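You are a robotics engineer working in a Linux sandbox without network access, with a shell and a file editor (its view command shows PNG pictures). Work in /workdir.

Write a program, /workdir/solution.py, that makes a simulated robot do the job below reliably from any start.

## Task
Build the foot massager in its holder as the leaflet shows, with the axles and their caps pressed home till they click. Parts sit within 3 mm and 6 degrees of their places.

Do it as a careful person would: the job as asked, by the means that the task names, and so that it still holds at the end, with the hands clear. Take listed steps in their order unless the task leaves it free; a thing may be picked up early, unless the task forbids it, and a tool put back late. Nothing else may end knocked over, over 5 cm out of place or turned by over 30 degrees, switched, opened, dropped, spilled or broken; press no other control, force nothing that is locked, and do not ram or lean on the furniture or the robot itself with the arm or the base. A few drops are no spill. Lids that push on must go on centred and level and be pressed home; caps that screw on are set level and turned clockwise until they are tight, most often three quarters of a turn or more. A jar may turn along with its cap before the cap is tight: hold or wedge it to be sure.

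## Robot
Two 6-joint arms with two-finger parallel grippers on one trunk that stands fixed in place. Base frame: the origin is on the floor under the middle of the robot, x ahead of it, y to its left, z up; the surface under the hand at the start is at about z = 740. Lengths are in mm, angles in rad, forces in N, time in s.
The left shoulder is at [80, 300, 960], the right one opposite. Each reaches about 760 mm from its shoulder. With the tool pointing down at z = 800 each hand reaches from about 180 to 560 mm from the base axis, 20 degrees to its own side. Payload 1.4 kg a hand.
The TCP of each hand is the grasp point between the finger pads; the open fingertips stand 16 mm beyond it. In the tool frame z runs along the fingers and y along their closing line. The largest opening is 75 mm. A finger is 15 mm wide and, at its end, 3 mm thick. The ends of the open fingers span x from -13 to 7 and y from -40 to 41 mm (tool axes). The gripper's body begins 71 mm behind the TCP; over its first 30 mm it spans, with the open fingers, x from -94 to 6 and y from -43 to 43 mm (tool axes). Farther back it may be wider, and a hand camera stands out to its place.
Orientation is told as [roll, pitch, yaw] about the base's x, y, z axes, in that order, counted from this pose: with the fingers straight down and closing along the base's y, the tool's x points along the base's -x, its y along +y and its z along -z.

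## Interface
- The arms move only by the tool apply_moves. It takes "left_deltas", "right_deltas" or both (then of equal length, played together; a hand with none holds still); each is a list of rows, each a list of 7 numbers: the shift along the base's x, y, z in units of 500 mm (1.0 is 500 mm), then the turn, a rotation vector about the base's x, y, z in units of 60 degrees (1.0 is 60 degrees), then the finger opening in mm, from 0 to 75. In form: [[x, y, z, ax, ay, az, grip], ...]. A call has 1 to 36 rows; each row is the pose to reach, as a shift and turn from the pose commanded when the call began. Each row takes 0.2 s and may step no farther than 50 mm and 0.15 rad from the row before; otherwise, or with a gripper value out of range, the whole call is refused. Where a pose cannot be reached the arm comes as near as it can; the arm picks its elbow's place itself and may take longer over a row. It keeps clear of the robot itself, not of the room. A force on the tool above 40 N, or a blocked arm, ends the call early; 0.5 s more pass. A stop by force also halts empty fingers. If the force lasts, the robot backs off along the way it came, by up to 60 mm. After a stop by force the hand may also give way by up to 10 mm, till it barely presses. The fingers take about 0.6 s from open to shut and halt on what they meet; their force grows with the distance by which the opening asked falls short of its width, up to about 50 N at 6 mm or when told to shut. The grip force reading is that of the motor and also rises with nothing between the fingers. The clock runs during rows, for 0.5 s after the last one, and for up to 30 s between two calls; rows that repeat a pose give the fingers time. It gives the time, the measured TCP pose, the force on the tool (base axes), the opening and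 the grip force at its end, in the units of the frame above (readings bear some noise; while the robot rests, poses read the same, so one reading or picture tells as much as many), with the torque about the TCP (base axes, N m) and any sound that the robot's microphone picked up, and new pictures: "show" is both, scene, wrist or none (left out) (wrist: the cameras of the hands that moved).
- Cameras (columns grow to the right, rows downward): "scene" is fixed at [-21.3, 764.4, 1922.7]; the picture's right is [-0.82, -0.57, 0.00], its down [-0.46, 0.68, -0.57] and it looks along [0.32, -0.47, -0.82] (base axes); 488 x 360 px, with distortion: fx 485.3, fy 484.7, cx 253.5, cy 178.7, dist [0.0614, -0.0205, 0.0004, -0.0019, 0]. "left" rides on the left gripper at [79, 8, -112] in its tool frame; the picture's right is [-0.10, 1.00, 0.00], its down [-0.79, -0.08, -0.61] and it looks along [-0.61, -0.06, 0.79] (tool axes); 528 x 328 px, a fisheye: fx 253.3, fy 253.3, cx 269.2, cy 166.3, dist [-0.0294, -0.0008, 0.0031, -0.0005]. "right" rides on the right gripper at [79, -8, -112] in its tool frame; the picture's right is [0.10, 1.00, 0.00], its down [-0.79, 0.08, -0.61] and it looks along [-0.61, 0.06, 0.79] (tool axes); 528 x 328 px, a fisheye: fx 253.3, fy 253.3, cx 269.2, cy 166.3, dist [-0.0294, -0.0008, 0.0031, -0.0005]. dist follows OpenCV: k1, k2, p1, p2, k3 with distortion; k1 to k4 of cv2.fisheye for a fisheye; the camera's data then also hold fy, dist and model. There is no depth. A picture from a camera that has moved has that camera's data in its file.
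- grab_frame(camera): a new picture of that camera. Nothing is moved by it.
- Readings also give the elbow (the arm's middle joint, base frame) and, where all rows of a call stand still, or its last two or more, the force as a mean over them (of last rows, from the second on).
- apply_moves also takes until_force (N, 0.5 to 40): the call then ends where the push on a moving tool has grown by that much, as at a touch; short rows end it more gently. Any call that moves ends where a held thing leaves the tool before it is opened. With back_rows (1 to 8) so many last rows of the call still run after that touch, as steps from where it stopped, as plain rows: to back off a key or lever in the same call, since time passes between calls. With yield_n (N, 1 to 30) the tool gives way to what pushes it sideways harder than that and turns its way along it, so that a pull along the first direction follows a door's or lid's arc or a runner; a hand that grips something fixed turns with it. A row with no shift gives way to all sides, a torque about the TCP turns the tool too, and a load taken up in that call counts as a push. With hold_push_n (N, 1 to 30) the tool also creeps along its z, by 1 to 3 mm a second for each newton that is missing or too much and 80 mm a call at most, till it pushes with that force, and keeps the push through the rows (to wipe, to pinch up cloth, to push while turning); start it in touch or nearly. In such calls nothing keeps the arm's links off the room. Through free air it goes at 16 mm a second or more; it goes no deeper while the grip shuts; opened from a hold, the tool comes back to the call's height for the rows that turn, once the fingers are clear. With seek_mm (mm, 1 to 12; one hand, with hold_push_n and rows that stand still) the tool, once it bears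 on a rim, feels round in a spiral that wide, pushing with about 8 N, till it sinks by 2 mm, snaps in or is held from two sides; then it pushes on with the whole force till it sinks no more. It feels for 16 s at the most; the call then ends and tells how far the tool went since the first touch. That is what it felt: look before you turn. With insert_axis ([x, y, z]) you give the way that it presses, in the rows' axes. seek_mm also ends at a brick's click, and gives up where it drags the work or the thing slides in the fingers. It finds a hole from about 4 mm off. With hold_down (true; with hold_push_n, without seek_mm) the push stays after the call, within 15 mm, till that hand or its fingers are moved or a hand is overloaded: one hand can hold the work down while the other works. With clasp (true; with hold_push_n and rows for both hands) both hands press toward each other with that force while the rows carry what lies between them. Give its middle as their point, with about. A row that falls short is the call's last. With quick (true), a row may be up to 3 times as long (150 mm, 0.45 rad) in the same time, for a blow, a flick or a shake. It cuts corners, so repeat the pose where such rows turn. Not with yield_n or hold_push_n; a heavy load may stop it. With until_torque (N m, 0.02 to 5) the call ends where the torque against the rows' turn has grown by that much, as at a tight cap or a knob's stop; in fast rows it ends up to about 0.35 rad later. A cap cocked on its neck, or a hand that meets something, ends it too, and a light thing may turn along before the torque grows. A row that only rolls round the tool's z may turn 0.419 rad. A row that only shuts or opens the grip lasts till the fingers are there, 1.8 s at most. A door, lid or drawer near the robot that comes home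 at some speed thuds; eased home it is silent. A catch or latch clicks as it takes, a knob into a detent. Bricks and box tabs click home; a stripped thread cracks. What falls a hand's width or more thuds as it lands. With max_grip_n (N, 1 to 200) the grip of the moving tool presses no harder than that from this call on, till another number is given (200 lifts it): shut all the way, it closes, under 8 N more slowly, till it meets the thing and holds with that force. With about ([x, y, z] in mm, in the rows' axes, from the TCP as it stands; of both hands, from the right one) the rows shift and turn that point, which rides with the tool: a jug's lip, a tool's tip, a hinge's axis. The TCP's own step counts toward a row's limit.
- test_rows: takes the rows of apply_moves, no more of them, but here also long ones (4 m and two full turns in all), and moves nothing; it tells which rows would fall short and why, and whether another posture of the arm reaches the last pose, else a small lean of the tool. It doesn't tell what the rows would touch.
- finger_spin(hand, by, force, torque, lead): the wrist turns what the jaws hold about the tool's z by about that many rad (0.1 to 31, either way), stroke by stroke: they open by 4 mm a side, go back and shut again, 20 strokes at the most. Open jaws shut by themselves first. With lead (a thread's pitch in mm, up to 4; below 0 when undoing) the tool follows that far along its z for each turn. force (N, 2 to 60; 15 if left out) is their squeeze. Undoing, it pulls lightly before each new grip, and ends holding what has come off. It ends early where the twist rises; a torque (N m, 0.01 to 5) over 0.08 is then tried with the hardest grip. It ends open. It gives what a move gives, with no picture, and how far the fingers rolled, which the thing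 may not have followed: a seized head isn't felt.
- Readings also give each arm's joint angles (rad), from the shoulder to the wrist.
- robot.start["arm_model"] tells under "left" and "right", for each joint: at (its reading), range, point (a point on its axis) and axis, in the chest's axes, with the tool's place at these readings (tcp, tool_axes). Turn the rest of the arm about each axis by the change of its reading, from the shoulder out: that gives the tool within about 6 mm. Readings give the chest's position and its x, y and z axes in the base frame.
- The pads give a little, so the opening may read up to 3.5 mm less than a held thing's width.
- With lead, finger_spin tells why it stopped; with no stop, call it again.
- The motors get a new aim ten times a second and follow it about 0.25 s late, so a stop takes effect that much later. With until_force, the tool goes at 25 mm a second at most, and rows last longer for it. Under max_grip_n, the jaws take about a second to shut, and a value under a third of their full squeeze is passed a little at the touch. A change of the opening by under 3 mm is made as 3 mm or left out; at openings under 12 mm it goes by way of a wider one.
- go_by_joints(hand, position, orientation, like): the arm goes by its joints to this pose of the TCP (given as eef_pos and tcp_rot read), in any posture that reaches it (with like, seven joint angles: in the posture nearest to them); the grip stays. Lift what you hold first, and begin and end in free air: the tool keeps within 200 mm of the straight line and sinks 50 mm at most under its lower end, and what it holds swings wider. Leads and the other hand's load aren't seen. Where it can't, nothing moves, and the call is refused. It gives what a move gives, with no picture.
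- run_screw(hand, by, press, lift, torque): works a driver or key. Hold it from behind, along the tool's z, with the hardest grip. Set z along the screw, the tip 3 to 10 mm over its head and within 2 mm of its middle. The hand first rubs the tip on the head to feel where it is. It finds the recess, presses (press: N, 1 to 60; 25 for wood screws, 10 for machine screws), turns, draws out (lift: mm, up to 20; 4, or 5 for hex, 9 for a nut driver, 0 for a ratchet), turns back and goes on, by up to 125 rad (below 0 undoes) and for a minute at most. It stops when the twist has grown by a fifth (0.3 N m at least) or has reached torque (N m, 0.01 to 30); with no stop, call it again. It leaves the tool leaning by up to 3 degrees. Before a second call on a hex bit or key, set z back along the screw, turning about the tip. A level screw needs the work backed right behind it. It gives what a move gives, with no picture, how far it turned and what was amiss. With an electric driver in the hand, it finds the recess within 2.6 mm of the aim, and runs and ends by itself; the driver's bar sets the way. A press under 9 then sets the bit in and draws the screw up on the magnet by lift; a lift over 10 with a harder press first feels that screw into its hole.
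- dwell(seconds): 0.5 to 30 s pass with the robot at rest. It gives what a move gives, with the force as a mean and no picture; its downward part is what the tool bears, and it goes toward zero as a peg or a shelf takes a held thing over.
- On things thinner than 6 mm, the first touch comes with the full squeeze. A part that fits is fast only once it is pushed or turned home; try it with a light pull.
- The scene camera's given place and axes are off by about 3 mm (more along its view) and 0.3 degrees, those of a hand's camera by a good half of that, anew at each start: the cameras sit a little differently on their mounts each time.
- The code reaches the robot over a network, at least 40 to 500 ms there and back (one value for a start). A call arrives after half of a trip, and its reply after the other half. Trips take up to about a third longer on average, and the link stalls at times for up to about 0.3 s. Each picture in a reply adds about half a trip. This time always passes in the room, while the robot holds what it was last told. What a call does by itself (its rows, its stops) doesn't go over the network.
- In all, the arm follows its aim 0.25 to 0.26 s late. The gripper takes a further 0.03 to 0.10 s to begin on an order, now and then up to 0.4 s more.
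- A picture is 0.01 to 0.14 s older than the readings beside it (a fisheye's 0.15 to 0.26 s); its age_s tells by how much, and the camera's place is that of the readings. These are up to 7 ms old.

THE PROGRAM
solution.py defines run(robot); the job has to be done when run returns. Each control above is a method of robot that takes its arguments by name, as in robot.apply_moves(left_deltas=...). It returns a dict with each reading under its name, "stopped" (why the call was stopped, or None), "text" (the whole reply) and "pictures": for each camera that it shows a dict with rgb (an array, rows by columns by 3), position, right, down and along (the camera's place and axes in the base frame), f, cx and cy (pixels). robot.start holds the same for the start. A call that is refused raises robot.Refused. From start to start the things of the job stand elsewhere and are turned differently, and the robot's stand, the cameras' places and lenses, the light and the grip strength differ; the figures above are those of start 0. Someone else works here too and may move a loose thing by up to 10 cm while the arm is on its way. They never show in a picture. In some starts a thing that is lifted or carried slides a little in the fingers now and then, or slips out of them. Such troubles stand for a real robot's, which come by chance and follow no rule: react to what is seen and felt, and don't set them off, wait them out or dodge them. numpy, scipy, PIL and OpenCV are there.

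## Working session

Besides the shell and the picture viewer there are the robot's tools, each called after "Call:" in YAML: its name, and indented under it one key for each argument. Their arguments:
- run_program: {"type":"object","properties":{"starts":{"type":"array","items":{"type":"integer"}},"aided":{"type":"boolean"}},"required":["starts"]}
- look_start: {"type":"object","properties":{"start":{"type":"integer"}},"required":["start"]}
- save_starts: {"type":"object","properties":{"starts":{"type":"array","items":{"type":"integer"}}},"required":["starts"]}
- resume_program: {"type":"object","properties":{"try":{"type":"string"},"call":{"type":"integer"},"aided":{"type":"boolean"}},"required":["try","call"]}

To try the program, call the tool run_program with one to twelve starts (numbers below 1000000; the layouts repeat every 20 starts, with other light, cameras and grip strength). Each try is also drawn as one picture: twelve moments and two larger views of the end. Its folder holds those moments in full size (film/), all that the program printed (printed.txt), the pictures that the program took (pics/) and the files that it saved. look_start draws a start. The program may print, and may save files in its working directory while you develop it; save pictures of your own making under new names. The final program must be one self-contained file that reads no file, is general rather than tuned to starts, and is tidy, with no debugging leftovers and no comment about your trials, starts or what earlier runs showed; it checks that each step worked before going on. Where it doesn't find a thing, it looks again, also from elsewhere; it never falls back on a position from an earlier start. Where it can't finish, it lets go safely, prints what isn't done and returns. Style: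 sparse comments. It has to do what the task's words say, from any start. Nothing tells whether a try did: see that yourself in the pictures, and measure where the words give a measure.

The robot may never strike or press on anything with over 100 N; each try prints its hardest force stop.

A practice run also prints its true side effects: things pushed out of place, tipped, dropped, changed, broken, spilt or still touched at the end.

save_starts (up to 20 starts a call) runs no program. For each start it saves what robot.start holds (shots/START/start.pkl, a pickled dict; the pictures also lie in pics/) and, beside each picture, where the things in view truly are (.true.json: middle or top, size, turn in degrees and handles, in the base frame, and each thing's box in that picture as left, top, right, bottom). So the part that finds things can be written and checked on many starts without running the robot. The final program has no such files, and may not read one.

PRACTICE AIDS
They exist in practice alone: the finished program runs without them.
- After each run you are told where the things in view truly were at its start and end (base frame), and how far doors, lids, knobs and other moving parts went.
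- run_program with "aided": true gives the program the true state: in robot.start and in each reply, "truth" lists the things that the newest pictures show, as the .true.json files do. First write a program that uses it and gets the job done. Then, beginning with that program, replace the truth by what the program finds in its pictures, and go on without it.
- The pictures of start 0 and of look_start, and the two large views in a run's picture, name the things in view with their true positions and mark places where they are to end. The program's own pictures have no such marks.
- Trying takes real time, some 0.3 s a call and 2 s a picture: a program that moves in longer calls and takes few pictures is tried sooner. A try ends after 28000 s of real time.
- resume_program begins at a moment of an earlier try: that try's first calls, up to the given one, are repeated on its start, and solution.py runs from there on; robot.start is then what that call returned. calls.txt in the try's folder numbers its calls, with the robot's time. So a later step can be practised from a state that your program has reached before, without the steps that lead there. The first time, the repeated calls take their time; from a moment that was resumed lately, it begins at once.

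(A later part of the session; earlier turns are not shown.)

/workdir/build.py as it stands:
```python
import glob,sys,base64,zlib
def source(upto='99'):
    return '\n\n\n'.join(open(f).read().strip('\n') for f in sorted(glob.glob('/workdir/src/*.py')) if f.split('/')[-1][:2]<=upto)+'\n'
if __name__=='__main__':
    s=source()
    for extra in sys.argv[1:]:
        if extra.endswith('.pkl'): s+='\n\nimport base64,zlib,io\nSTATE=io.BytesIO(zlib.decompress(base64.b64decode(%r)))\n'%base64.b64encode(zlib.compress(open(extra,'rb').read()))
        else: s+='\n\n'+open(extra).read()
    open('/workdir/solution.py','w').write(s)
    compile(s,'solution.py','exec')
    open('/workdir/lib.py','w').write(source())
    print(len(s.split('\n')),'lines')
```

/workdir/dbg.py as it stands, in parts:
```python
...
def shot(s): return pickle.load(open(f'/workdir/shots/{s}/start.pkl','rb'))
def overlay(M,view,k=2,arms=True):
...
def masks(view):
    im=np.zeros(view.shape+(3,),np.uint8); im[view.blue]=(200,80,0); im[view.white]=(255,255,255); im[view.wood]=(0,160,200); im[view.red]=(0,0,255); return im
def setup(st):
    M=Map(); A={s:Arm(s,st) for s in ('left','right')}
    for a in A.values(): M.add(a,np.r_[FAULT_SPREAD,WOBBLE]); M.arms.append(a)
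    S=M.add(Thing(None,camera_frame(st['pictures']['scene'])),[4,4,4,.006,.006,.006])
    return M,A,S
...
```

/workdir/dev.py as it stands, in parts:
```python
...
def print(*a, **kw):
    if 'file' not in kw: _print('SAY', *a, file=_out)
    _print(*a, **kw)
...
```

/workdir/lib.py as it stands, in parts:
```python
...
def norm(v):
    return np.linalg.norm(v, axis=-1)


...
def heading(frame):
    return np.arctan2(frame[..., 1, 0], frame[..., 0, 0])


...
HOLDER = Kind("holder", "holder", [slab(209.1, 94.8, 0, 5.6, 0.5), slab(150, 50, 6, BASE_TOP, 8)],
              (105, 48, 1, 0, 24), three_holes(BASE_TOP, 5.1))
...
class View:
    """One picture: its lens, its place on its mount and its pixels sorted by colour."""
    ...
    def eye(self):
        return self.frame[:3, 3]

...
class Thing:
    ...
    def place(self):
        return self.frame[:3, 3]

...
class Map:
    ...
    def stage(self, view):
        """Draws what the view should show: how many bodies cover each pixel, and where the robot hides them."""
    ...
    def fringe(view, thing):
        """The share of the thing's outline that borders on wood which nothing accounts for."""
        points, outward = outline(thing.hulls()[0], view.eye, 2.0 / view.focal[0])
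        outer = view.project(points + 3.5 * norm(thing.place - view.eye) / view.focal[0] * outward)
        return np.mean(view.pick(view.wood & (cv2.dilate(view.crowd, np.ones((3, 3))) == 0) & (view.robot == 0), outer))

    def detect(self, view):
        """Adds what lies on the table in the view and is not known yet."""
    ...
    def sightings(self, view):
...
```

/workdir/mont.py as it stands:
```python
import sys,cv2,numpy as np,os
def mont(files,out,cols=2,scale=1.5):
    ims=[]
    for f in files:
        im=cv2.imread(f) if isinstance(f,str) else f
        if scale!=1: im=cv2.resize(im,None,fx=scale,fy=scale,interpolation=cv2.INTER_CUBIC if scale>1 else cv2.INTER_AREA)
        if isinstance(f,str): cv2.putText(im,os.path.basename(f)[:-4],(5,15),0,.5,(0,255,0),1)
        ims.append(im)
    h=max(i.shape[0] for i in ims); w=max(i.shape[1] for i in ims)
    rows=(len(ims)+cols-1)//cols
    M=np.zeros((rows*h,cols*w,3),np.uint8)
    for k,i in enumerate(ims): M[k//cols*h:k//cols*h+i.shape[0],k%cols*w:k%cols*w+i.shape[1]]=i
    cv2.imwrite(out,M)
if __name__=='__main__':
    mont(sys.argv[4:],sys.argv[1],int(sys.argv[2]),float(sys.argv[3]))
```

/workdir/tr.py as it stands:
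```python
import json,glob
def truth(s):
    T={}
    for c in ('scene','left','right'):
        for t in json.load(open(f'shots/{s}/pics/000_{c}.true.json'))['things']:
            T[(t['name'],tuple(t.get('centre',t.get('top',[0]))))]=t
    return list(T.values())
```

View /workdir/runs/050_start62/film.png

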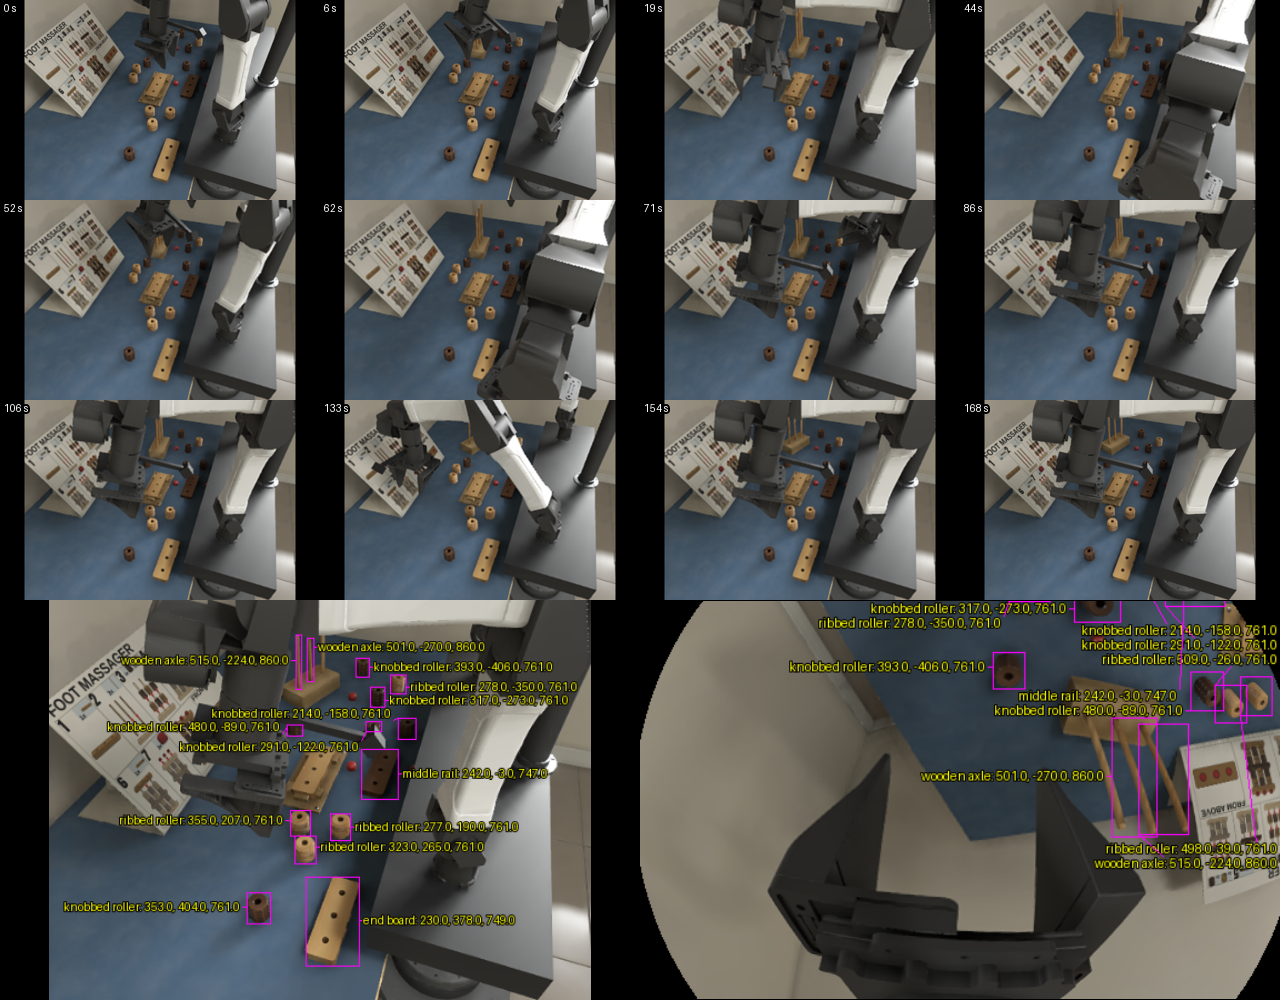

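```bash
cd /workdir && sed -n 400,470p src/50_map.py && cat src/30_camera.py && sed -n 1,135p src/70_rig.py
```

```text
                if axle.support > 0.45 and not axle.gainsaid:
                    self.lost.remove(AXLE)
                else:
                    self.remove(axle)

    def sightings(self, view):
        patterns = [(kind, rests) for kind, rests in UPRIGHT if not (kind in FITTINGS and self.of(kind.family))]
        patterns += [(kind, rests) for kind, rests in TOPPLED if kind.family in {lost.family for lost in self.lost}]
        known = cv2.dilate(view.crowd, np.ones((3, 3), np.uint8))
        for leaflet in self.of("leaflet"):
            view.paint(known, leaflet.hulls()[0], 1)
        for colour, own in (("wood", view.wood & ~view.red), ("red", view.red)):
            free = (cv2.dilate(own.astype(np.uint8), np.ones((3, 3), np.uint8)) > 0) & ~view.blue & (known == 0)
            patches = cv2.morphologyEx(free.astype(np.uint8), cv2.MORPH_OPEN, np.ones((3, 3)))
            count, labels = cv2.connectedComponents(patches)
            for label in range(1, count):
                pixels = np.argwhere(labels == label)[:, ::-1]
                spots = view.on_plane(pixels, TABLE + 12)
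                near = (spots[:, 0] > 140) & (spots[:, 0] < 760) & (np.abs(spots[:, 1]) < 760)
                near &= unit(view.eye - spots)[:, 2] > 0.45
                for kind, rests in patterns if near.sum() > 8 else ():
                    if kind.colour == colour:
                        yield from self.match(view, kind, rests, pixels[near], spots[near].mean(0), free)

    @staticmethod
    def match(view, kind, rests, pixels, spot, free):
        """Slides the outline of the kind, in each of its resting poses, over a patch of pixels."""
        middle = kind.hulls[0].mean(0)
        for rest in rests:
            centre = carry(rest, middle)
            frame = shifted(rest, np.r_[spot[:2] - centre[:2], TABLE])
            points, outward = outline(carry(frame, kind.hulls[0]), view.eye, 0.004)
            rim = view.project(points)
            area = cv2.contourArea(rim.astype(np.float32))
            if len(pixels) < 0.2 * area:
                return
            some = np.linspace(0, len(rim), 32, endpoint=False).astype(int)
            normals = unit(view.project(points + 0.1 * outward) - rim)[some]
            rim = rim[some] - view.project(carry(frame, middle))
            margin = min(max(1.6, 0.08 * np.sqrt(area)), 0.2 * norm(rim).min() + 1)
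            tries = pixels[(pixels % max(int(margin / 1.4), 1) == 0).all(1)]
            rings = rim - margin * normals, rim + margin * normals, rim / 2
            inner, outer, core = (tries[:, None] + ring for ring in rings)
            worth = (view.pick(free, inner) * (0.35 + 0.65 * view.pick(view.blue, outer)) - 0.3 * view.pick(free, outer)
                     - view.pick(view.blue, inner) - view.pick(view.blue, core)).mean(1)
            while len(worth) and worth.max() > 0.5:
                best = tries[worth.argmax()]
                at = view.on_plane(best, TABLE + centre[2])
                yield worth.max() + 0.5 * (kind.block[0] > 50), kind, shifted(rest, np.r_[at[:2] - centre[:2], TABLE])
                worth[norm(tries - best) < 0.6 * np.sqrt(area)] = 0

    def find_leaflet(self, view, holder):
        """Looks behind the holder for the white foot and sides of the leaflet on the cloth."""
        foot, side = np.linspace(-200, 200, 15), np.linspace(10, 90, 5)
        inner = carry(LEAFLET_SLOPE, np.vstack([grid((7,), foot, (0,)), grid(side, (-205, 205), (0,))]))
        outer = np.vstack([grid((-8,), foot, (0,)), carry(LEAFLET_SLOPE, grid(side, (-220, 220), (0,)))])
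        guess = np.array([holder.place[0] + 220, holder.place[1] + 60, 0])
        white, blue = (cv2.GaussianBlur(mask.astype(np.float32), (0, 0), 1.2) for mask in (view.white, view.blue))

        def score(steps):
            within, beside = (view.project(carry(standing(*(guess + steps).T), points)) for points in (inner, outer))
            return (view.pick(white, within) * (0.3 + 0.7 * view.pick(blue, beside)) - view.pick(blue, within)).mean(1)

        step, worth = search(score, np.diag([25.0, 70.0, 0.09]) ** 2, 8000)
        if worth > 0.55:
            self.add(Thing(LEAFLET, standing(*(guess + step)) @ LEAFLET_SLOPE), [6, 10, 0.5, 0.002, 0.01, 0.02])
def outline(hull, eye, spacing):
    """Points along the contour of a convex body seen from eye, and the outward directions there."""
    rays = hull - eye
    along = unit(rays.mean(0))
    u = unit(np.cross(along, [0.3, 0.5, 0.81]))
    flat = rays @ np.c_[u, np.cross(along, u)] / np.maximum(rays @ along, 1)[:, None]
    order = cv2.convexHull((flat * 1000).astype(np.float32), returnPoints=False)[:, 0]
    order = np.r_[order, order[0]]
    way = np.r_[0, np.cumsum(norm(np.diff(unit(rays[order]), axis=0)))]
    marks = np.linspace(0, way[-1], max(10, int(way[-1] / spacing)), endpoint=False)

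    def at(s):
        return np.stack([np.interp(s % way[-1], way, hull[order, k]) for k in range(3)], 1)

    points = at(marks)
    outward = unit(np.cross(at(marks + 0.003) - at(marks - 0.003), points - eye))
    return points, outward * np.sign(np.sum(outward * (points - hull.mean(0))))


class View:
    """One picture: its lens, its place on its mount and its pixels sorted by colour."""

    def __init__(self, picture, mount, offset):
        self.mount, self.offset, self.frame = mount, offset, None
        self.focal = np.array([picture["f"], picture.get("fy", picture["f"])])
        self.centre = np.array([picture["cx"], picture["cy"]])
        self.dist = np.r_[picture.get("dist", []), np.zeros(5)]
        self.fisheye = picture.get("model") == "fisheye"
        rgb = np.asarray(picture["rgb"], np.float32)
        self.shape = rgb.shape[:2]
        cloth = rgb[rgb[..., 2] > rgb[..., 0] + 4]
        cloth = np.median(cloth, 0) if len(cloth) > 2000 else np.array([76.0, 88.0, 101.0])
        balance = np.array([66.0, 86.0, 106.0]) / cloth
        self.rgb = rgb * np.clip(balance / balance[1], [0.78, 1, 1], [1, 1, 1.2]).astype(np.float32)
        self.light = self.rgb.mean(2)
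        self.warmth = self.rgb[..., 0] - self.rgb[..., 2]
        red, green, blue = cv2.split(cv2.GaussianBlur(self.rgb, (0, 0), 0.7))
        warm = (red - blue) / (red + blue + 12)
        rows, cols = np.indices(self.shape)
        self.valid = np.hypot(cols - self.centre[0], rows - self.centre[1]) < (262 if self.fisheye else 1e4)
        glare = rgb[..., 0] > 190
        self.blue = (warm < -0.09) & ~glare & self.valid
        self.wood = (warm > 0.11) & self.valid
        self.red = self.wood & (red - green > 0.25 * (red + green + 12))
        self.cloth = np.median(self.light[self.blue]) if self.blue.any() else cloth[1]
        self.white = ~self.blue & (warm < 0.15) & (green > 0.9 * cloth[1]) & self.valid

    @property
    def eye(self):
        return self.frame[:3, 3]

    def project(self, points):
        v = (points - self.eye) @ self.frame[:3, :3]
        k = self.dist
        if self.fisheye:
            r = np.hypot(v[..., 0], v[..., 1]) + 1e-9
            t = np.minimum(np.arctan2(r, v[..., 2]), 1.6)
            s = t * t
            flat = v[..., :2] * (t * (1 + s * (k[0] + s * (k[1] + s * (k[2] + s * k[3])))) / r)[..., None]
        else:
            x, y = np.moveaxis(np.clip(v[..., :2] / np.maximum(v[..., 2:], 1), -1.2, 1.2), -1, 0)
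            s = x * x + y * y
            g = 1 + s * (k[0] + s * (k[1] + s * k[4]))
            flat = np.stack([x * g + 2 * k[2] * x * y + k[3] * (s + 2 * x * x),
                             y * g + 2 * k[3] * x * y + k[2] * (s + 2 * y * y)], -1)
        return flat * self.focal + self.centre

    def rays(self, pixels):
        aim = np.array(pixels, float)
        for _ in range(4):
            flat = (aim - self.centre) / self.focal
            t = norm(flat)[..., None] + 1e-9
            rays = np.concatenate([flat * np.sin(t) / t, np.cos(t)] if self.fisheye else [flat, t / t], -1)
            rays = rays @ self.frame[:3, :3].T
            aim += pixels - self.project(self.eye + 100 * rays)
        return rays

    def on_plane(self, pixels, z):
        rays = self.rays(pixels)
        return self.eye + rays * (z - self.eye[2]) / np.minimum(rays[..., 2:], -1e-3)

    def shelf(self):
        coarse = np.stack(np.meshgrid(np.arange(3.5, self.shape[1], 8), np.arange(3.5, self.shape[0], 8)), -1)
        hidden = cv2.dilate(shelved(self.eye, self.rays(coarse)).astype(np.uint8), np.ones((2, 2)))
        return cv2.resize(hidden, self.shape[::-1], interpolation=cv2.INTER_NEAREST)

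    def pick(self, image, pixels, outside=0):
        col, row = np.moveaxis(np.rint(pixels).astype(int), -1, 0)
        within = (col >= 0) & (row >= 0) & (col < self.shape[1]) & (row < self.shape[0])
        return np.where(within, image[row * within, col * within], outside)

    @staticmethod
    def smooth(image, pixels):
        pixels = pixels.astype(np.float32)
        return cv2.remap(image, pixels[..., 0], pixels[..., 1], cv2.INTER_LINEAR, borderMode=cv2.BORDER_REPLICATE)

    def covers(self, hull):
        middle = hull.mean(0)
        size = norm(hull - middle).max() / norm(middle - self.eye) * self.focal[0] * 1.3
        if unit(middle - self.eye) @ self.frame[:3, 2] < 0.05:
            return False
        return bool(np.all(np.abs(self.project(middle) - self.centre) < self.centre + size + 20))

    def paint(self, image, hull, value, grow=0):
        rim = np.rint(self.project(outline(hull, self.eye, 0.012)[0]) * 8).astype(np.int32)
        cv2.fillPoly(image, [rim], value, shift=3)
        if grow:
            cv2.polylines(image, [rim], True, value, 2 * grow + 1, shift=3)

    def edges(self, pixels, normals, reach, look):
        """Along each normal, the offset of the best edge of that look, and whether there is one."""
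        steps = np.arange(-int(reach) - 3, int(reach) + 3.1, 0.5)
        line = pixels[:, None] + steps[None, :, None] * normals[:, None]
        across = np.c_[-normals[:, 1], normals[:, 0]][:, None]
        light, warmth = (sum(self.smooth(image, line + k * across) for k in (-0.8, 0, 0.8)) / 3
                         for image in (self.light, self.warmth))
        rise = light[:, 7:-3] - light[:, 3:-7]
        fall = warmth[:, 3:-7] - warmth[:, 7:-3]
        inner, outer, steps = line[:, :-10], line[:, 10:], steps[5:-5]
        if look == "hole":
            strength = rise
            fits = (rise > 0.2 * light[:, 10:]) & (self.pick(self.wood, outer) > 0)
        elif look == "white":
            strength = -rise
            fits = (self.pick(self.white, inner) > 0) & (self.pick(self.blue, outer) > 0)
        else:
            strength = np.hypot(np.maximum(fall, 0), 0.45 * rise)
            own = self.red if look == "red" else self.wood
            fits = (self.pick(own, inner) > 0) & (self.pick(own | ~self.valid, outer, 1) == 0)
        a, b, c = strength[:, :-2], strength[:, 1:-1], strength[:, 2:]
        worth = (fits[:, 1:-1] & (b >= a) & (b >= c) & (b > 6)) * b * np.exp(-0.5 * (steps[1:-1] / reach) ** 2)
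        best = np.arange(len(worth)), worth.argmax(1)
        fine = 0.25 * (a[best] - c[best]) / np.minimum(a[best] - 2 * b[best] + c[best], -1e-6)
        return steps[1:-1][best[1]] + np.clip(fine, -0.3, 0.3), worth[best] > 0


JERK = np.array([0.001, 0.002, 0.002, 0.002, 0.0015, 0.002])
ASTRAY = np.r_[0.1 * FAULT_SPREAD, np.repeat([3, 0.012], 3)]


class Rig:
    """The robot with its map: looking, and moving clear of what is known."""

    def __init__(self, robot):
        self.robot, self.map, self.sounds = robot, Map(), ""
        self.arms = self.map.arms = [Arm(side, robot.start) for side in ("left", "right")]
        for arm in self.arms:
            self.map.add(arm, np.r_[FAULT_SPREAD, WOBBLE])
        self.scene = self.map.add(Thing(None, camera_frame(robot.start["pictures"]["scene"])), np.repeat([4, 0.006], 3))
        self.holder, self.draw = None, np.random.default_rng(0)

    def other(self, arm):
        return self.arms[arm is self.arms[0]]

    def view(self, mount):
        if mount is self.scene:
            return View(self.robot.grab_frame(camera="scene")["pictures"]["scene"], mount, np.eye(4))
        picture = self.robot.grab_frame(camera=mount.side)["pictures"][mount.side]
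        crept = camera_frame(picture) @ inverse(mount.camera)
        if norm(gap(crept, mount.reading) * np.repeat([1, 300], 3)) > 2:
            mount.reckon(crept, mount.q)
        return View(picture, mount, mount.camera)

    def measure(self, *mounts):
        views = [self.view(mount) for mount in mounts]
        self.map.fit(views, astray=[(arm, ASTRAY) for arm in self.arms if arm in mounts])
        return views

    def look(self, mount):
        """Takes a picture and brings the map up to date: what it gainsays goes, and what is new is added."""
        view, = self.measure(mount)
        if mount is not self.scene and not self.trusts(view):
            return
        for thing in [thing for thing in self.map.things if not thing.parent and thing is not self.holder]:
            thing.strikes = 0 if thing.support > 0.5 else thing.strikes + (thing.shown > 20 and thing.support < 0.3)
            if (thing.gainsaid or thing.strikes > 2) and thing.kind is not LEAFLET:
                toppled = thing.fallen or self.map.lost and thing.seen > 2 and thing.kind is not STAND
                (self.map.lose if toppled else self.map.remove)(thing)
        self.map.restock(view)
        self.map.detect(view)
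        if self.map.of("holder") and not self.map.of("leaflet"):
            self.map.find_leaflet(view, self.map.of("holder")[0])

    def trusts(self, view):
        votes = [1 if thing.support > 0.5 and thing.clash < 0.1 else -1 if thing.gainsaid else 0
                 for thing in view.things if thing.parent not in self.arms]
        return sum(votes) >= 0 and np.trace(self.map.vagueness(view.mount)[1][3:, 3:]) < 0.015 ** 2

    def order(self, arm, aim, control, **arguments):
        try:
            reply = getattr(self.robot, control)(**arguments)
        except self.robot.Refused as why:
            raise Trouble(f"a move was refused ({why})") from why
        short = reply["stopped"] or ("out of reach" if "out of reach" in reply["text"] else None)
        before, arm.aim = arm.reading, aim
        for each in self.arms:
            each.read(reply)
        share = 0.97 * np.exp(-norm(gap(arm.reading, before) * SELF_SPAN) / 150)
        arm.wobble *= share
        arm.nudge(np.zeros(len(arm.index)))
        self.map.fade(arm.index[-6:], share)
        self.map.loosen(arm, np.r_[0 * FAULT_SPREAD, WOBBLE * np.sqrt(1 - share ** 2)])
        self.sounds += str(reply.get("heard", ""))
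        if short:
            for each in self.arms:
                each.aim, each.adrift = each.q.copy(), True
            raise Trouble(f"the {arm.side} arm was stopped ({short})")

    def send(self, arm, aims, rest=1):
        for each in self.arms:
            if each.adrift:
                self.anchor(each)
        rows = arm.rows(aims)
        self.order(arm, aims[-1], "apply_moves", **{arm.side + "_deltas": rows + rows[-1:] * rest})

    def anchor(self, arm):
        """After a stop the commanded pose of neither arm is known; a move on the spot sets it anew."""
        frame = arm.forward(arm.q)
        with contextlib.suppress(Trouble):
            self.order(arm, arm.q.copy(), "go_by_joints", hand=arm.side, position=frame[:3, 3].tolist(),
                       orientation=Rotation.from_matrix(frame[:3, :3] @ DOWN).as_euler("xyz").tolist(),
                       like=np.insert(arm.q, 2, 0).tolist())
            arm.adrift = False

    def ease(self, arm):
        self.send(arm, arm.spaced(np.array([arm.aim, arm.q]), 15))

    def drive(self, arm, postures, pace=30):
        aims = arm.spaced(arm.aims(postures), pace)
        for part in np.array_split(aims, (len(aims) + 32) // 33):
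            self.send(arm, part)
            lag = arm.aim - arm.q
            if np.any(np.abs(lag) > 2 * arm.drag(arm.q) + 0.025) and norm(arm.jacobian(arm.q) @ lag * SELF_SPAN) > 17:
                self.ease(arm)
                raise Trouble(f"the {arm.side} arm was held back")

    def glide(self, arm, goal, pace=15):
        """Moves the hand straight to the goal, or as far as it reaches."""
        postures = arm.line(goal)
        postures = postures[np.cumprod(arm.leeway(postures) > min(arm.leeway(arm.angles) - 0.005, 0.03)) > 0]
        if len(postures):
            self.drive(arm, postures, pace)

    def settle(self, arm, goal, point, slack, along=None):
        """Edges the hand on, with the fewest joints, until its point (tool frame) is within slack of the goal's.

        What lies along the given step counts only as height. Tells how many moves it took.
        """
        sets = grid(*[(0, 1)] * 6)[1:]
        count = np.eye(6) if along is None else np.eye(6) - np.outer(along / along[2] - np.eye(6)[2], np.eye(6)[2])
        for moves in range(14):
            measure = count @ lever(arm.frame[:3, :3] @ point) / slack[:, None]
            miss = measure @ gap(goal, arm.frame)
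            if norm(miss) < 1 + 0.07 * moves:
                return moves
            slope = measure @ arm.jacobian(arm.q)
            steps = sets * (np.linalg.pinv(slope * sets[:, None]) @ miss)
            cost = norm(steps @ slope.T - miss) ** 2 + sets @ (norm(slope.T) * JERK) ** 2
            step = steps[cost.argmin()]
            step, before = step * min(1, 0.02 / np.abs(step).max()), arm.q
            self.send(arm, arm.pulse(step), rest=0)
            arm.learn(step, arm.q - before)
        if norm((miss * slack)[:2]) > 7:
            raise Trouble(f"the {arm.side} arm does not get to its place")
        return moves

    def grip(self, arm, opening):
        arm.grip = float(opening)
        try:
            self.send(arm, arm.aim[None])
        except Trouble:
```

```bash
cd /workdir && cat dbg.py && cat src/20_shapes.py && python3 mont.py v/a62.png 3 1 runs/050_start62/pics/006_scene.png runs/050_start62/pics/030_scene.png runs/050_start62/pics/014_left.png runs/050_start62/pics/016_left.png runs/050_start62/pics/019_right.png runs/050_start62/pics/021_right.png
```

```text
import sys,pickle,json,time,importlib,types
import numpy as np, cv2
import build
L=types.ModuleType('lib'); sys.modules['lib']=L
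exec(compile(build.source(),'lib.py','exec'),L.__dict__); open('/workdir/lib.py','w').write(build.source())
from lib import *
from mont import mont
from tr import truth
np.set_printoptions(precision=2,suppress=True,linewidth=200)
def shot(s): return pickle.load(open(f'/workdir/shots/{s}/start.pkl','rb'))
def overlay(M,view,k=2,arms=True):
    M.stage(view)
    im=cv2.resize(np.clip(view.rgb[...,::-1],0,255).astype(np.uint8),None,fx=k,fy=k,interpolation=cv2.INTER_CUBIC)
    def poly(h,c):
        p=view.project(outline(h,view.eye,0.005)[0]); cv2.polylines(im,[np.rint(((p+.5)*k-.5)*8).astype(np.int32)],True,c,1,cv2.LINE_AA,3)
    for t in view.things:
        c=(0,255,0) if t.kind in (RIBBED,END) else (255,255,0) if t.kind in (KNOBBED,RAIL) else (255,0,255)
        if t.clash>.15: c=(0,0,255)
        for h in t.hulls()+[carry(t.frame,h) for h in t.kind.holes]: poly(h,c)
    if arms:
        cs,_=cv2.findContours(cv2.resize(view.robot,None,fx=k,fy=k,interpolation=0),cv2.RETR_LIST,cv2.CHAIN_APPROX_SIMPLE); cv2.drawContours(im,cs,-1,(0,200,255),1)
    return im
def masks(view):
    im=np.zeros(view.shape+(3,),np.uint8); im[view.blue]=(200,80,0); im[view.white]=(255,255,255); im[view.wood]=(0,160,200); im[view.red]=(0,0,255); return im
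def setup(st):
    M=Map(); A={s:Arm(s,st) for s in ('left','right')}
    for a in A.values(): M.add(a,np.r_[FAULT_SPREAD,WOBBLE]); M.arms.append(a)
    S=M.add(Thing(None,camera_frame(st['pictures']['scene'])),[4,4,4,.006,.006,.006])
    return M,A,S
def rests(kind):
    if kind is HOLDER: return standing(0,0,np.radians([86,90,94]),0)
    if kind.family in('board','stand'): return standing(0,0,np.radians(np.arange(0,180,5)),0)
    return [np.eye(4)]
# Each kind has its origin in the middle of its underside. A block is (half length, half width, corner, bottom, top).
PITCH, STAND_PITCH = 46.0, 48.0
BASE_TOP, AXLE_LENGTH, AXLE_DEPTH = 23.7, 224.0, 14.0
LEAFLET_SLOPE = pose([0, 0, 0], turn(1, -np.radians(61)))


class Kind:
    def __init__(self, name, family, hulls, block, holes=(), colour="wood"):
        self.name, self.family, self.hulls, self.block, self.colour = name, family, hulls, block, colour
        self.holes = [lathe([(radius, z)]) + [x, 0, 0] for x, z, radius in holes]
        self.height, self.grooves = block[4], 4.5 * (family == "roller")


def end_for_end(kind):
    return pose(kind.height * UP, turn(1, np.pi))


def lying(kind, span, step):
    """Poses of a round part on its side with its middle over the origin, at headings step degrees apart."""
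    yaws = np.radians(np.arange(0, span, step))
    return standing(0, 0, yaws, 0) @ pose([-kind.height / 2, 0, kind.block[1]], turn(1, np.pi / 2))


def three_holes(z, radius):
    return [(k * PITCH, z, radius) for k in (-1, 0, 1)]


RIBBED = Kind("ribbed roller", "roller", [lathe([(15.5, 0.6), (18.9, 3.8), (18.9, 38.0), (15.5, 41.6)])],
              (19, 19, 19, 0, 42), [(0, 40.5, 5.5)])
KNOBBED = Kind("knobbed roller", "roller", [lathe([(15.3, 0.4), (18.0, 5.0), (18.0, 37.0), (15.3, 41.6)])],
               (19, 19, 19, 0, 42), [(0, 40.7, 5.5)])
END = Kind("end board", "board", [slab(150.3, 50.2, 0, 17.8, 8)], (75, 25, 8, 0, 18), three_holes(17.7, 5.3))
RAIL = Kind("middle rail", "board", [slab(150.3, 50.2, 0, 13.8, 8)], (75, 25, 8, 0, 14), three_holes(13.8, 5.2))
CAP = Kind("cap", "cap", [lathe([(10.5, 0), (10.9, 0.6), (10.9, 10), (10.3, 12.3), (8.8, 14), (5, 15.8)])],
           (11, 11, 11, 0, 16), colour="red")
AXLE = Kind("axle", "axle", [lathe([(3.3, 0), (5, 2), (5, AXLE_LENGTH - 2), (3.3, AXLE_LENGTH)])],
            (5, 5, 5, 0, AXLE_LENGTH))
HOLDER = Kind("holder", "holder", [slab(209.1, 94.8, 0, 5.6, 0.5), slab(150, 50, 6, BASE_TOP, 8)],
              (105, 48, 1, 0, 24), three_holes(BASE_TOP, 5.1))
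STAND = Kind("axle stand", "stand", [slab(149.5, 79.8, 0, 39.7, 2)], (75, 40, 1, 0, 40))
LEAFLET = Kind("leaflet", "leaflet", [grid((1, 298.5), (-211, 211), (0,))], (300, 213, 1, -60, 2), colour="white")
STOCK, SURPLUS = {"holder": 1, "stand": 1, "board": 2, "roller": 12, "cap": 3, "axle": 3}, 3
ANY_WAY = standing(0, 0, np.radians(np.arange(0, 180, 5)), 0)
UPRIGHT = [(HOLDER, standing(0, 0, np.radians([86, 90, 94]), 0)), (STAND, ANY_WAY), (END, ANY_WAY),
           (RIBBED, ANY_WAY[:1]), (CAP, ANY_WAY[:1])]
TOPPLED = [(RIBBED, lying(RIBBED, 180, 10)), (AXLE, lying(AXLE, 180, 1.5)),
           (CAP, [end_for_end(CAP), *lying(CAP, 360, 15)])]
FITTINGS = (HOLDER, STAND)
SHADES = {"roller": (KNOBBED, RIBBED), "board": (RAIL, END)}

# The robot's shelf, trunk and shoulders, with the margin that it keeps.
FIXTURES = [(pose([40, 0, 800]), (129, 449, 1, 0, 63)), (pose([0, 0, 800]), (50, 50, 50, 0, 900)),
            (pose([60, 300, 800]), (67, 67, 67, 0, 220)), (pose([60, -300, 800]), (67, 67, 67, 0, 220))]


def shelved(eye, rays):
    """Whether the rays from eye meet the robot's shelf."""
    ends = [(corner - eye) / (rays + 1e-9) for corner in ([-84, -444, 800], [166, 444, 860])]
    return np.minimum(*ends).max(-1).clip(0) < np.maximum(*ends).min(-1)


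def hand_hulls(opening):
    """Fingers and gripper body in the tool frame."""
    hulls = [grid((-94, 8), (-46, 46), (-101, -66))]
    for side in (-1, 1):
        tip, waist, root = (grid((x, 7), (side * opening / 2, side * (opening / 2 + thick)), depths)
                            for x, thick, depths in ((-9, 3, (16,)), (-25, 8, (-12,)), (-92, 30, (-56, -68))))
        hulls += [np.vstack([tip, waist]), np.vstack([waist, root])]
    return hulls


@functools.lru_cache(None)
def hand_balls(opening, sign):
    """Spheres (x, y, z, radius) that cover the hand in the tool frame."""
    balls = []
    for z, far, radius in ((13.5, -9, 2.5), (9, -11, 2.5), (4, -14, 3), (-2, -18, 3.5), (-9, -23, 4.5), (-18, -33, 6),
                           (-29, -48, 8), (-42, -66, 11), (-56, -90, 14)):
        for x in np.linspace(far + radius, 7 - radius, int((7 - far) / radius / 1.5)):
            balls += [(x, side * (opening / 2 + radius), z, radius) for side in (-1, 1)]
    balls += [(x, y, -80, 15) for x in np.linspace(-81, -7, 6) for y in np.linspace(-32, 32, 5)]
    balls += [(-72, y, -105, 22) for y in (-20, 0, 20)] + [(-44, 0, z, 33) for z in (-105, -130, -155, -180)]
    balls += [(x, -8 * sign, -123, 8) for x in range(-5, 80, 12)] + [(87, -8 * sign, -122, 18)]
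    return np.array(balls)


def kind_balls(kind):
    width, top = kind.block[1], kind.height
    if kind.family == "board":
        points, radius = grid(np.linspace(-66, 66, 12), np.linspace(-16, 16, 4), (top / 2,)), 9
    else:
        radius = min(width, top / 2)
        points = grid((0,), (0,), np.linspace(radius, top - radius, int(top / radius / 1.5)))
        if kind is CAP:
            points = lathe([(4, 7)], 6)
    return np.c_[points, np.full(len(points), radius)]


def block_distance(points, block):
    half, width, corner, bottom, top = block
    flat = np.abs(points[..., :2]) - [half - corner, width - corner]
    side = norm(np.maximum(flat, 0)) + np.minimum(flat.max(-1), 0) - corner
    over = np.abs(points[..., 2] - (top + bottom) / 2) - (top - bottom) / 2
    return np.hypot(np.maximum(side, 0), np.maximum(over, 0)) + np.minimum(np.maximum(side, over), 0)
```

View /workdir/v/a62.png

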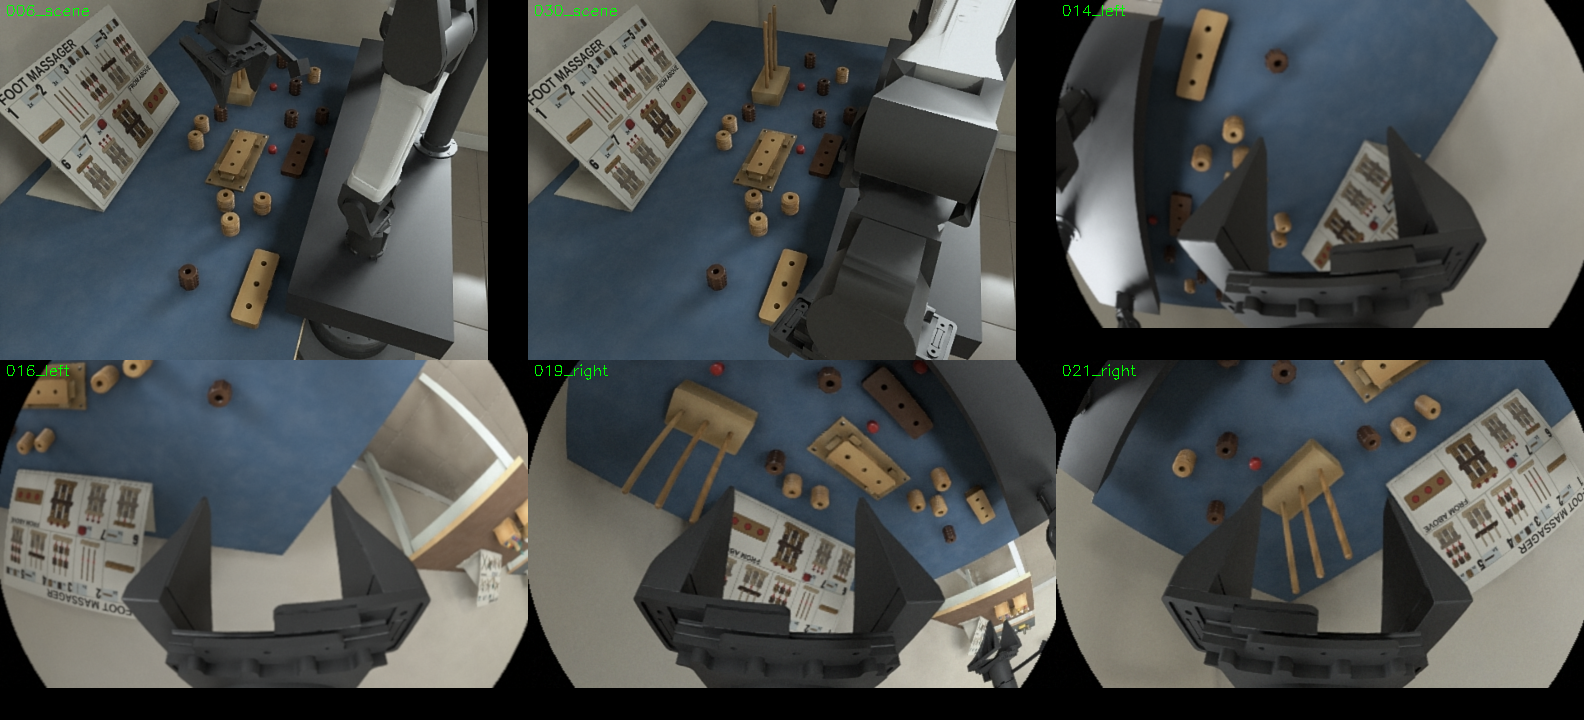

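Call:
save_starts:
  starts: [62]

```text
shots/62: start.pkl, pics/000_scene.true.json, pics/000_right.true.json, pics/000_left.true.json
```

```bash
cd /workdir && cat > t34.py <<'EOF'
from dbg import *
st=shot(62)
M,A,S=setup(st)
def pic(n):
    f=f'/workdir/runs/050_start62/pics/{n}'
    p=json.load(open(f+'.json')); p['rgb']=cv2.imread(f+'.png')[...,::-1].copy(); return p
for n in ('006_scene','030_scene'):
    M,A,S=setup(st); M.arms=[]
    v=View(pic(n),S,np.eye(4)); M.stage(v)
    sg=sorted(M.sightings(v),key=lambda s:-s[0])
    print(n)
    for w,k,f in [s for s in sg if norm(s[2][:2,3]-(380,50))<120][:12]: print('  %.3f'%w,k.name,f[:3,3].round(),round(np.degrees(heading(f))))
    for w,k,f in [s for s in sg if s[1] is HOLDER]: print('  H %.3f'%w,k.name,f[:3,3].round(),round(np.degrees(heading(f))))
    rm=M.remove
    def loud(t):
        print('   removed',t.kind.name,t.place.round(),round(t.support,2),round(M.fringe(v,t),2)); rm(t)
    M.remove=loud
    M.detect(v)
    for t in M.things: print('   ',t.kind.name,t.place.round(),round(t.support,2),round(t.clash,2),round(M.fringe(v,t),2))
    cv2.imwrite(f'v/{n}.png',np.hstack([overlay(M,v),cv2.resize(masks(v),None,fx=2,fy=2,interpolation=0)]))
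EOF
python3 t34.py; python3 -c "
import json
for t in json.load(open('/workdir/shots/62/pics/000_scene.true.json')): print(t if 'hold' in str(t) or 'base' in str(t) else '',end='')"
```

```text
006_scene
  1.352 axle stand [381.  61. 740.] 90
  1.341 axle stand [381.  61. 740.] 85
  1.327 holder [394.  38. 740.] 90
  1.317 holder [387.  43. 740.] 94
  1.297 holder [387.  43. 740.] 86
  1.292 axle stand [381.  61. 740.] 95
  1.127 axle stand [378.  52. 740.] 80
  1.047 axle stand [378.  52. 740.] 100
  1.034 end board [368.  29. 740.] 90
  1.034 end board [365.  23. 740.] 95
  1.025 end board [402.  24. 740.] 85
  0.941 cap [315. -13. 740.] 0
  H 1.327 holder [394.  38. 740.] 90
  H 1.317 holder [387.  43. 740.] 94
  H 1.297 holder [387.  43. 740.] 86
    middle rail [247.  -8. 740.] 1.0 0.0 0.0
    end board [234. 372. 740.] 1.0 0.0 0.0
    axle stand [378.  53. 740.] 0.85 0.0 0.06
    axle [378.   6. 748.] 0.17 0.28 0.14
    axle [378.  53. 748.] 0.0 0.28 0.07
    axle [378. 101. 748.] 0.2 0.29 0.01
    end board [350. 201. 740.] 0.43 0.33 0.04
    knobbed roller [ 220. -166.  740.] 1.0 0.0 0.0
    knobbed roller [ 297. -129.  740.] 0.94 0.0 0.0
    knobbed roller [357. 400. 740.] 0.96 0.0 0.0
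    cap [314. -10. 740.] 0.83 0.0 0.0
    cap [ 391. -282.  740.] 0.83 0.0 0.0
    knobbed roller [485. -95. 740.] 0.77 0.0 0.0
    ribbed roller [ 322. -280.  740.] 0.81 0.0 0.0
    ribbed roller [281. 184. 740.] 1.0 0.0 0.0
    ribbed roller [515. -32. 740.] 1.0 0.0 0.0
    ribbed roller [ 284. -360.  740.] 0.88 0.0 0.0
    ribbed roller [503.  33. 740.] 1.0 0.0 0.0
    ribbed roller [ 399. -413.  740.] 0.6 0.0 0.0
030_scene
  1.389 holder [394.  38. 740.] 90
  1.361 axle stand [381.  61. 740.] 90
  1.331 axle stand [381.  61. 740.] 85
  1.317 holder [387.  43. 740.] 94
  1.297 holder [387.  43. 740.] 86
  1.292 axle stand [381.  61. 740.] 95
  1.127 axle stand [378.  52. 740.] 80
  1.047 axle stand [378.  52. 740.] 100
  1.034 end board [368.  29. 740.] 90
  1.034 end board [365.  23. 740.] 95
  1.025 end board [402.  24. 740.] 85
  0.941 cap [315. -13. 740.] 0
  H 1.389 holder [394.  38. 740.] 90
  H 1.317 holder [387.  43. 740.] 94
  H 1.297 holder [387.  43. 740.] 86
  H 1.122 holder [ 487. -275.  740.] 94
    middle rail [249. -11. 740.] 1.0 0.0 0.0
    holder [387.  40. 740.] 0.94 0.0 0.0
    axle stand [ 475. -252.  740.] 1.0 0.0 0.0
    axle [ 471. -204.  748.] 1.0 0.0 0.0
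    axle [ 475. -252.  748.] 0.0 0.0 0.01
    axle [ 479. -299.  748.] 0.95 0.0 0.0
    end board [235. 371. 740.] 0.79 0.0 0.0
    end board [354. 203. 740.] 0.38 0.34 0.0
    ribbed roller [ 402. -420.  740.] 1.0 0.0 0.0
    knobbed roller [ 298. -132.  740.] 0.94 0.0 0.0
    knobbed roller [359. 398. 740.] 0.92 0.0 0.0
    cap [315. -12. 740.] 0.83 0.0 0.0
    cap [ 392. -287.  740.] 0.83 0.0 0.0
    ribbed roller [ 324. -285.  740.] 0.88 0.0 0.0
    ribbed roller [ 286. -364.  740.] 1.0 0.0 0.0
    knobbed roller [488. -98. 740.] 1.0 0.0 0.0
    ribbed roller [282. 182. 740.] 1.0 0.0 0.0
    ribbed roller [517. -35. 740.] 1.0 0.0 0.0
    knobbed roller [ 221. -170.  740.] 0.89 0.0 0.0
    ribbed roller [505.  30. 740.] 1.0 0.0 0.0
```

```bash
cd /workdir && sed -n 135,270p src/70_rig.py; ls shots | wc -l; ls shots | tr '\n' ' '; P=runs/050_start62/pics; python3 mont.py v/a62.png 3 1 $P/062_right.png $P/065_right.png $P/074_left.png $P/079_right.png $P/082_right.png $P/087_left.png
```

```text
        except Trouble:
            self.send(arm, arm.aim[None])

    def clearance(self, arm, q, opening, load=None, skip=(), extra=(), alone=False, floor=TABLE):
        """For each posture, the least distance of the arm and its load from anything else."""
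        centres, radii = arm.balls(q, int(opening), load)
        low = (radii < 5) | (np.arange(len(radii)) >= len(radii) - (0 if load is None else len(load)))
        least = (centres[..., 2] - radii + 12 * low).min(1) - floor
        blocks = [(thing.frame, thing.kind.block) for thing in self.map.things
                  if thing not in skip and thing.parent not in (self.arms if alone else [arm])]
        for frame, block in [*blocks, *extra, *FIXTURES]:
            back = inverse(frame)
            rough = block_distance(carry(back, centres[:, UPPER_BALLS::12]), block).min(1)
            near = rough < least.clip(max=60) + 150
            if near.any():
                room = block_distance(carry(back, centres[near, UPPER_BALLS:]), block) - radii[UPPER_BALLS:]
                least[near] = np.minimum(least[near], room.min(1))
        if not alone:
            other = self.other(arm)
            theirs, sizes = other.balls(other.angles, int(other.width))
            big = sizes > 8.5
            theirs, sizes = np.vstack([theirs[big], other.frame[:3, 3]]), np.r_[sizes[big], 25 + other.width / 2]
            big = radii > 4
            rough = cdist(centres[:, :UPPER_BALLS + 16].reshape(-1, 3), theirs[::4]).reshape(len(q), -1).min(1)
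            for k in np.flatnonzero(rough < 290):
                least[k] = min(least[k], (cdist(centres[k, big], theirs) - sizes - radii[big, None]).min() - 42)
        return least

    def route(self, arm, goal):
        """Postures that lead to the goal, by way of at most three others, with room to spare."""
        start, load = arm.angles, arm.load_balls()
        ends = self.clearance(arm, np.array([start, goal]), arm.width, load, floor=TABLE + 30)

        def eased(q, top):
            frame = arm.forward(q)
            rise, (share, choice) = max(top - frame[2, 3], 0) * UP, self.draw.random(2)
            if choice < 0.35:
                return arm.backward(shifted(frame, choice * rise - (30 + 120 * share) * frame[:3, 2]))
            return arm.backward(shifted(frame, rise + 260 * share ** 2 * unit((arm.base - frame[:3, 3]) * [1, 1, 0])))

        def swung(q, top):
            step = self.draw.normal(-3 * SHOULDER * (q[1] > 0.2), [1, 1, 1.5, 1.5, 1.5, 1.5])
            return q + step * (top - 780) / 2000

        def ways(loosened):
            """A choice of ways, as corners and the distances to them, the shortest first."""
            options = [[]]
            for top in self.draw.uniform(830, 1130, 150):
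                vias = [loosened(start, top), loosened(goal, top)]
                waist = self.draw.normal((start[0] + goal[0]) / 2, 0.3)
                perch = self.perch(arm, np.degrees(waist), np.degrees(goal[5] / 2))
                options += [vias, [vias[0]], [vias[1]], [(vias[0] + vias[1]) / 2], [vias[0], perch, vias[1]]]
            options = [np.array([start, *(via.clip(JOINT_LOW + 0.08, JOINT_HIGH - 0.08) for via in vias), goal])
                       for vias in options]
            spans = [norm(np.diff(corners, axis=0) * [450, 450, 350, 220, 180, 130]) for corners in options]
            order = np.argsort([span.sum() + 40 * len(span) for span in spans])
            for k in order[np.linspace(0, len(order) - 1, 90).astype(int)]:
                yield options[k], np.r_[0, np.cumsum(spans[k] + 1e-6)]

        best, best_room = None, -1e9
        for corners, way in itertools.chain(ways(eased), ways(swung), ways(swung)):
            marks = np.union1d(np.linspace(0, way[-1], int(way[-1] / 22) + 2), way)
            postures = np.stack([np.interp(marks, way, joint) for joint in corners.T], 1)
            wanted = np.minimum(np.minimum(ends[0] + 0.12 * marks, ends[1] + 0.12 * (way[-1] - marks)) - 1.5, 28)
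            room = (self.clearance(arm, postures, arm.width, load, floor=TABLE + 30) - wanted).min()
            if room > best_room:
                best, best_room = postures[1:], room
            if room > 0:
                break
        if best_room < -8:
            raise Blocked(f"the {arm.side} arm has no free way")
        return best

    def travel(self, arm, goal):
        """Moves the arm to a posture; the other one makes way if it has to."""
        try:
            postures = self.route(arm, goal)
        except Blocked:
            self.park(self.other(arm))
            postures = self.route(arm, goal)
        self.drive(arm, postures)

    def park(self, arm, waist=-25):
        if np.abs(arm.angles - self.perch(arm, waist)).max() < 0.05:
            return
        try:
            self.drive(arm, self.route(arm, self.perch(arm, waist)))
        except Blocked:
            for each in (self.other(arm), arm):
                self.drive(each, self.route(each, self.perch(each, waist if each is arm else -25)))

    def asides(self, arm):
        """Two perches, well apart, that hide the least of the table from the scene camera."""
        waists = np.arange(-80, 21, 10)
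        spots = grid(np.arange(220, 641, 35), np.arange(-560, 561, 40), (TABLE + 20,))
        centres, radii = arm.balls(np.array([self.perch(arm, waist) for waist in waists]), 75)
        misses = norm(np.cross(centres[:, radii > 10, None] - self.scene.place, unit(spots - self.scene.place)))
        covered = (misses < radii[radii > 10, None] + 10).any(1)
        hidden = covered @ np.exp(-(spots[:, 1] / 450) ** 2) + np.abs(waists + 25) / 50
        best = waists[hidden.argmin()]
        return best, waists[(hidden + 1e3 * (np.abs(waists - best) < 45)).argmin()]

    def perch(self, arm, waist, roll=0.0):
        """A high posture near the shoulder, turned toward the middle by waist."""
        q = arm.backward(pose(arm.base + [270, 0, 85], tool(0, 14)))
        return q + np.radians([waist, 0, 0, 0, 0, roll])

    @staticmethod
    def apart(arm, q, avoid):
        centres, radii = arm.balls(q, int(arm.width))
        return all((cdist(centres, theirs) - sizes - radii[:, None]).min() > 75 for theirs, sizes in avoid)

    def observe(self, arm, targets, worth, avoid=()):
        """Takes the camera to the free place of most worth that shows all the targets, if there is one."""
        q = self.draw.uniform([-1.2, -0.6, 0.7, 0, 0.9, -1.85], [1.5, 1.3, 2.8, 1.45, 2.25, 1.85], (40000, 6))
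        q[:, 3] = np.pi - q[:, 1] - q[:, 2] - q[:, 3]
        q = np.vstack([arm.angles, q[arm.leeway(q) > 0.1]])
        cameras = arm.truly(q) @ arm.camera
        eyes = cameras[:, None, :3, 3]
        rays = unit((targets - eyes) @ cameras[:, :3, :3])
        shows = (rays[..., 2] > 0.64) & (rays[..., 1] > -0.5) & ((rays[..., 1] < -0.06) | (np.abs(rays[..., 0]) > 0.6))
        order = np.flatnonzero((shows & ~shelved(eyes, targets - eyes)).all(1))
        order = order[np.argsort(-worth(eyes[order, 0]) - 0.7 * (order == 0))][:600]
        free = (k for k in order if self.apart(arm, q[k], avoid) and self.clearance(arm, q[k:k + 1], arm.width)[0] > 25)
        for k in itertools.islice(free, 4):
            try:
                if k:
                    self.drive(arm, self.route(arm, q[k]))
                    self.ease(arm)
                return True
            except Blocked:
                pass
        return False
21
0 1 10 11 12 13 14 15 16 17 18 19 2 3 4 5 6 62 7 8 9 
```

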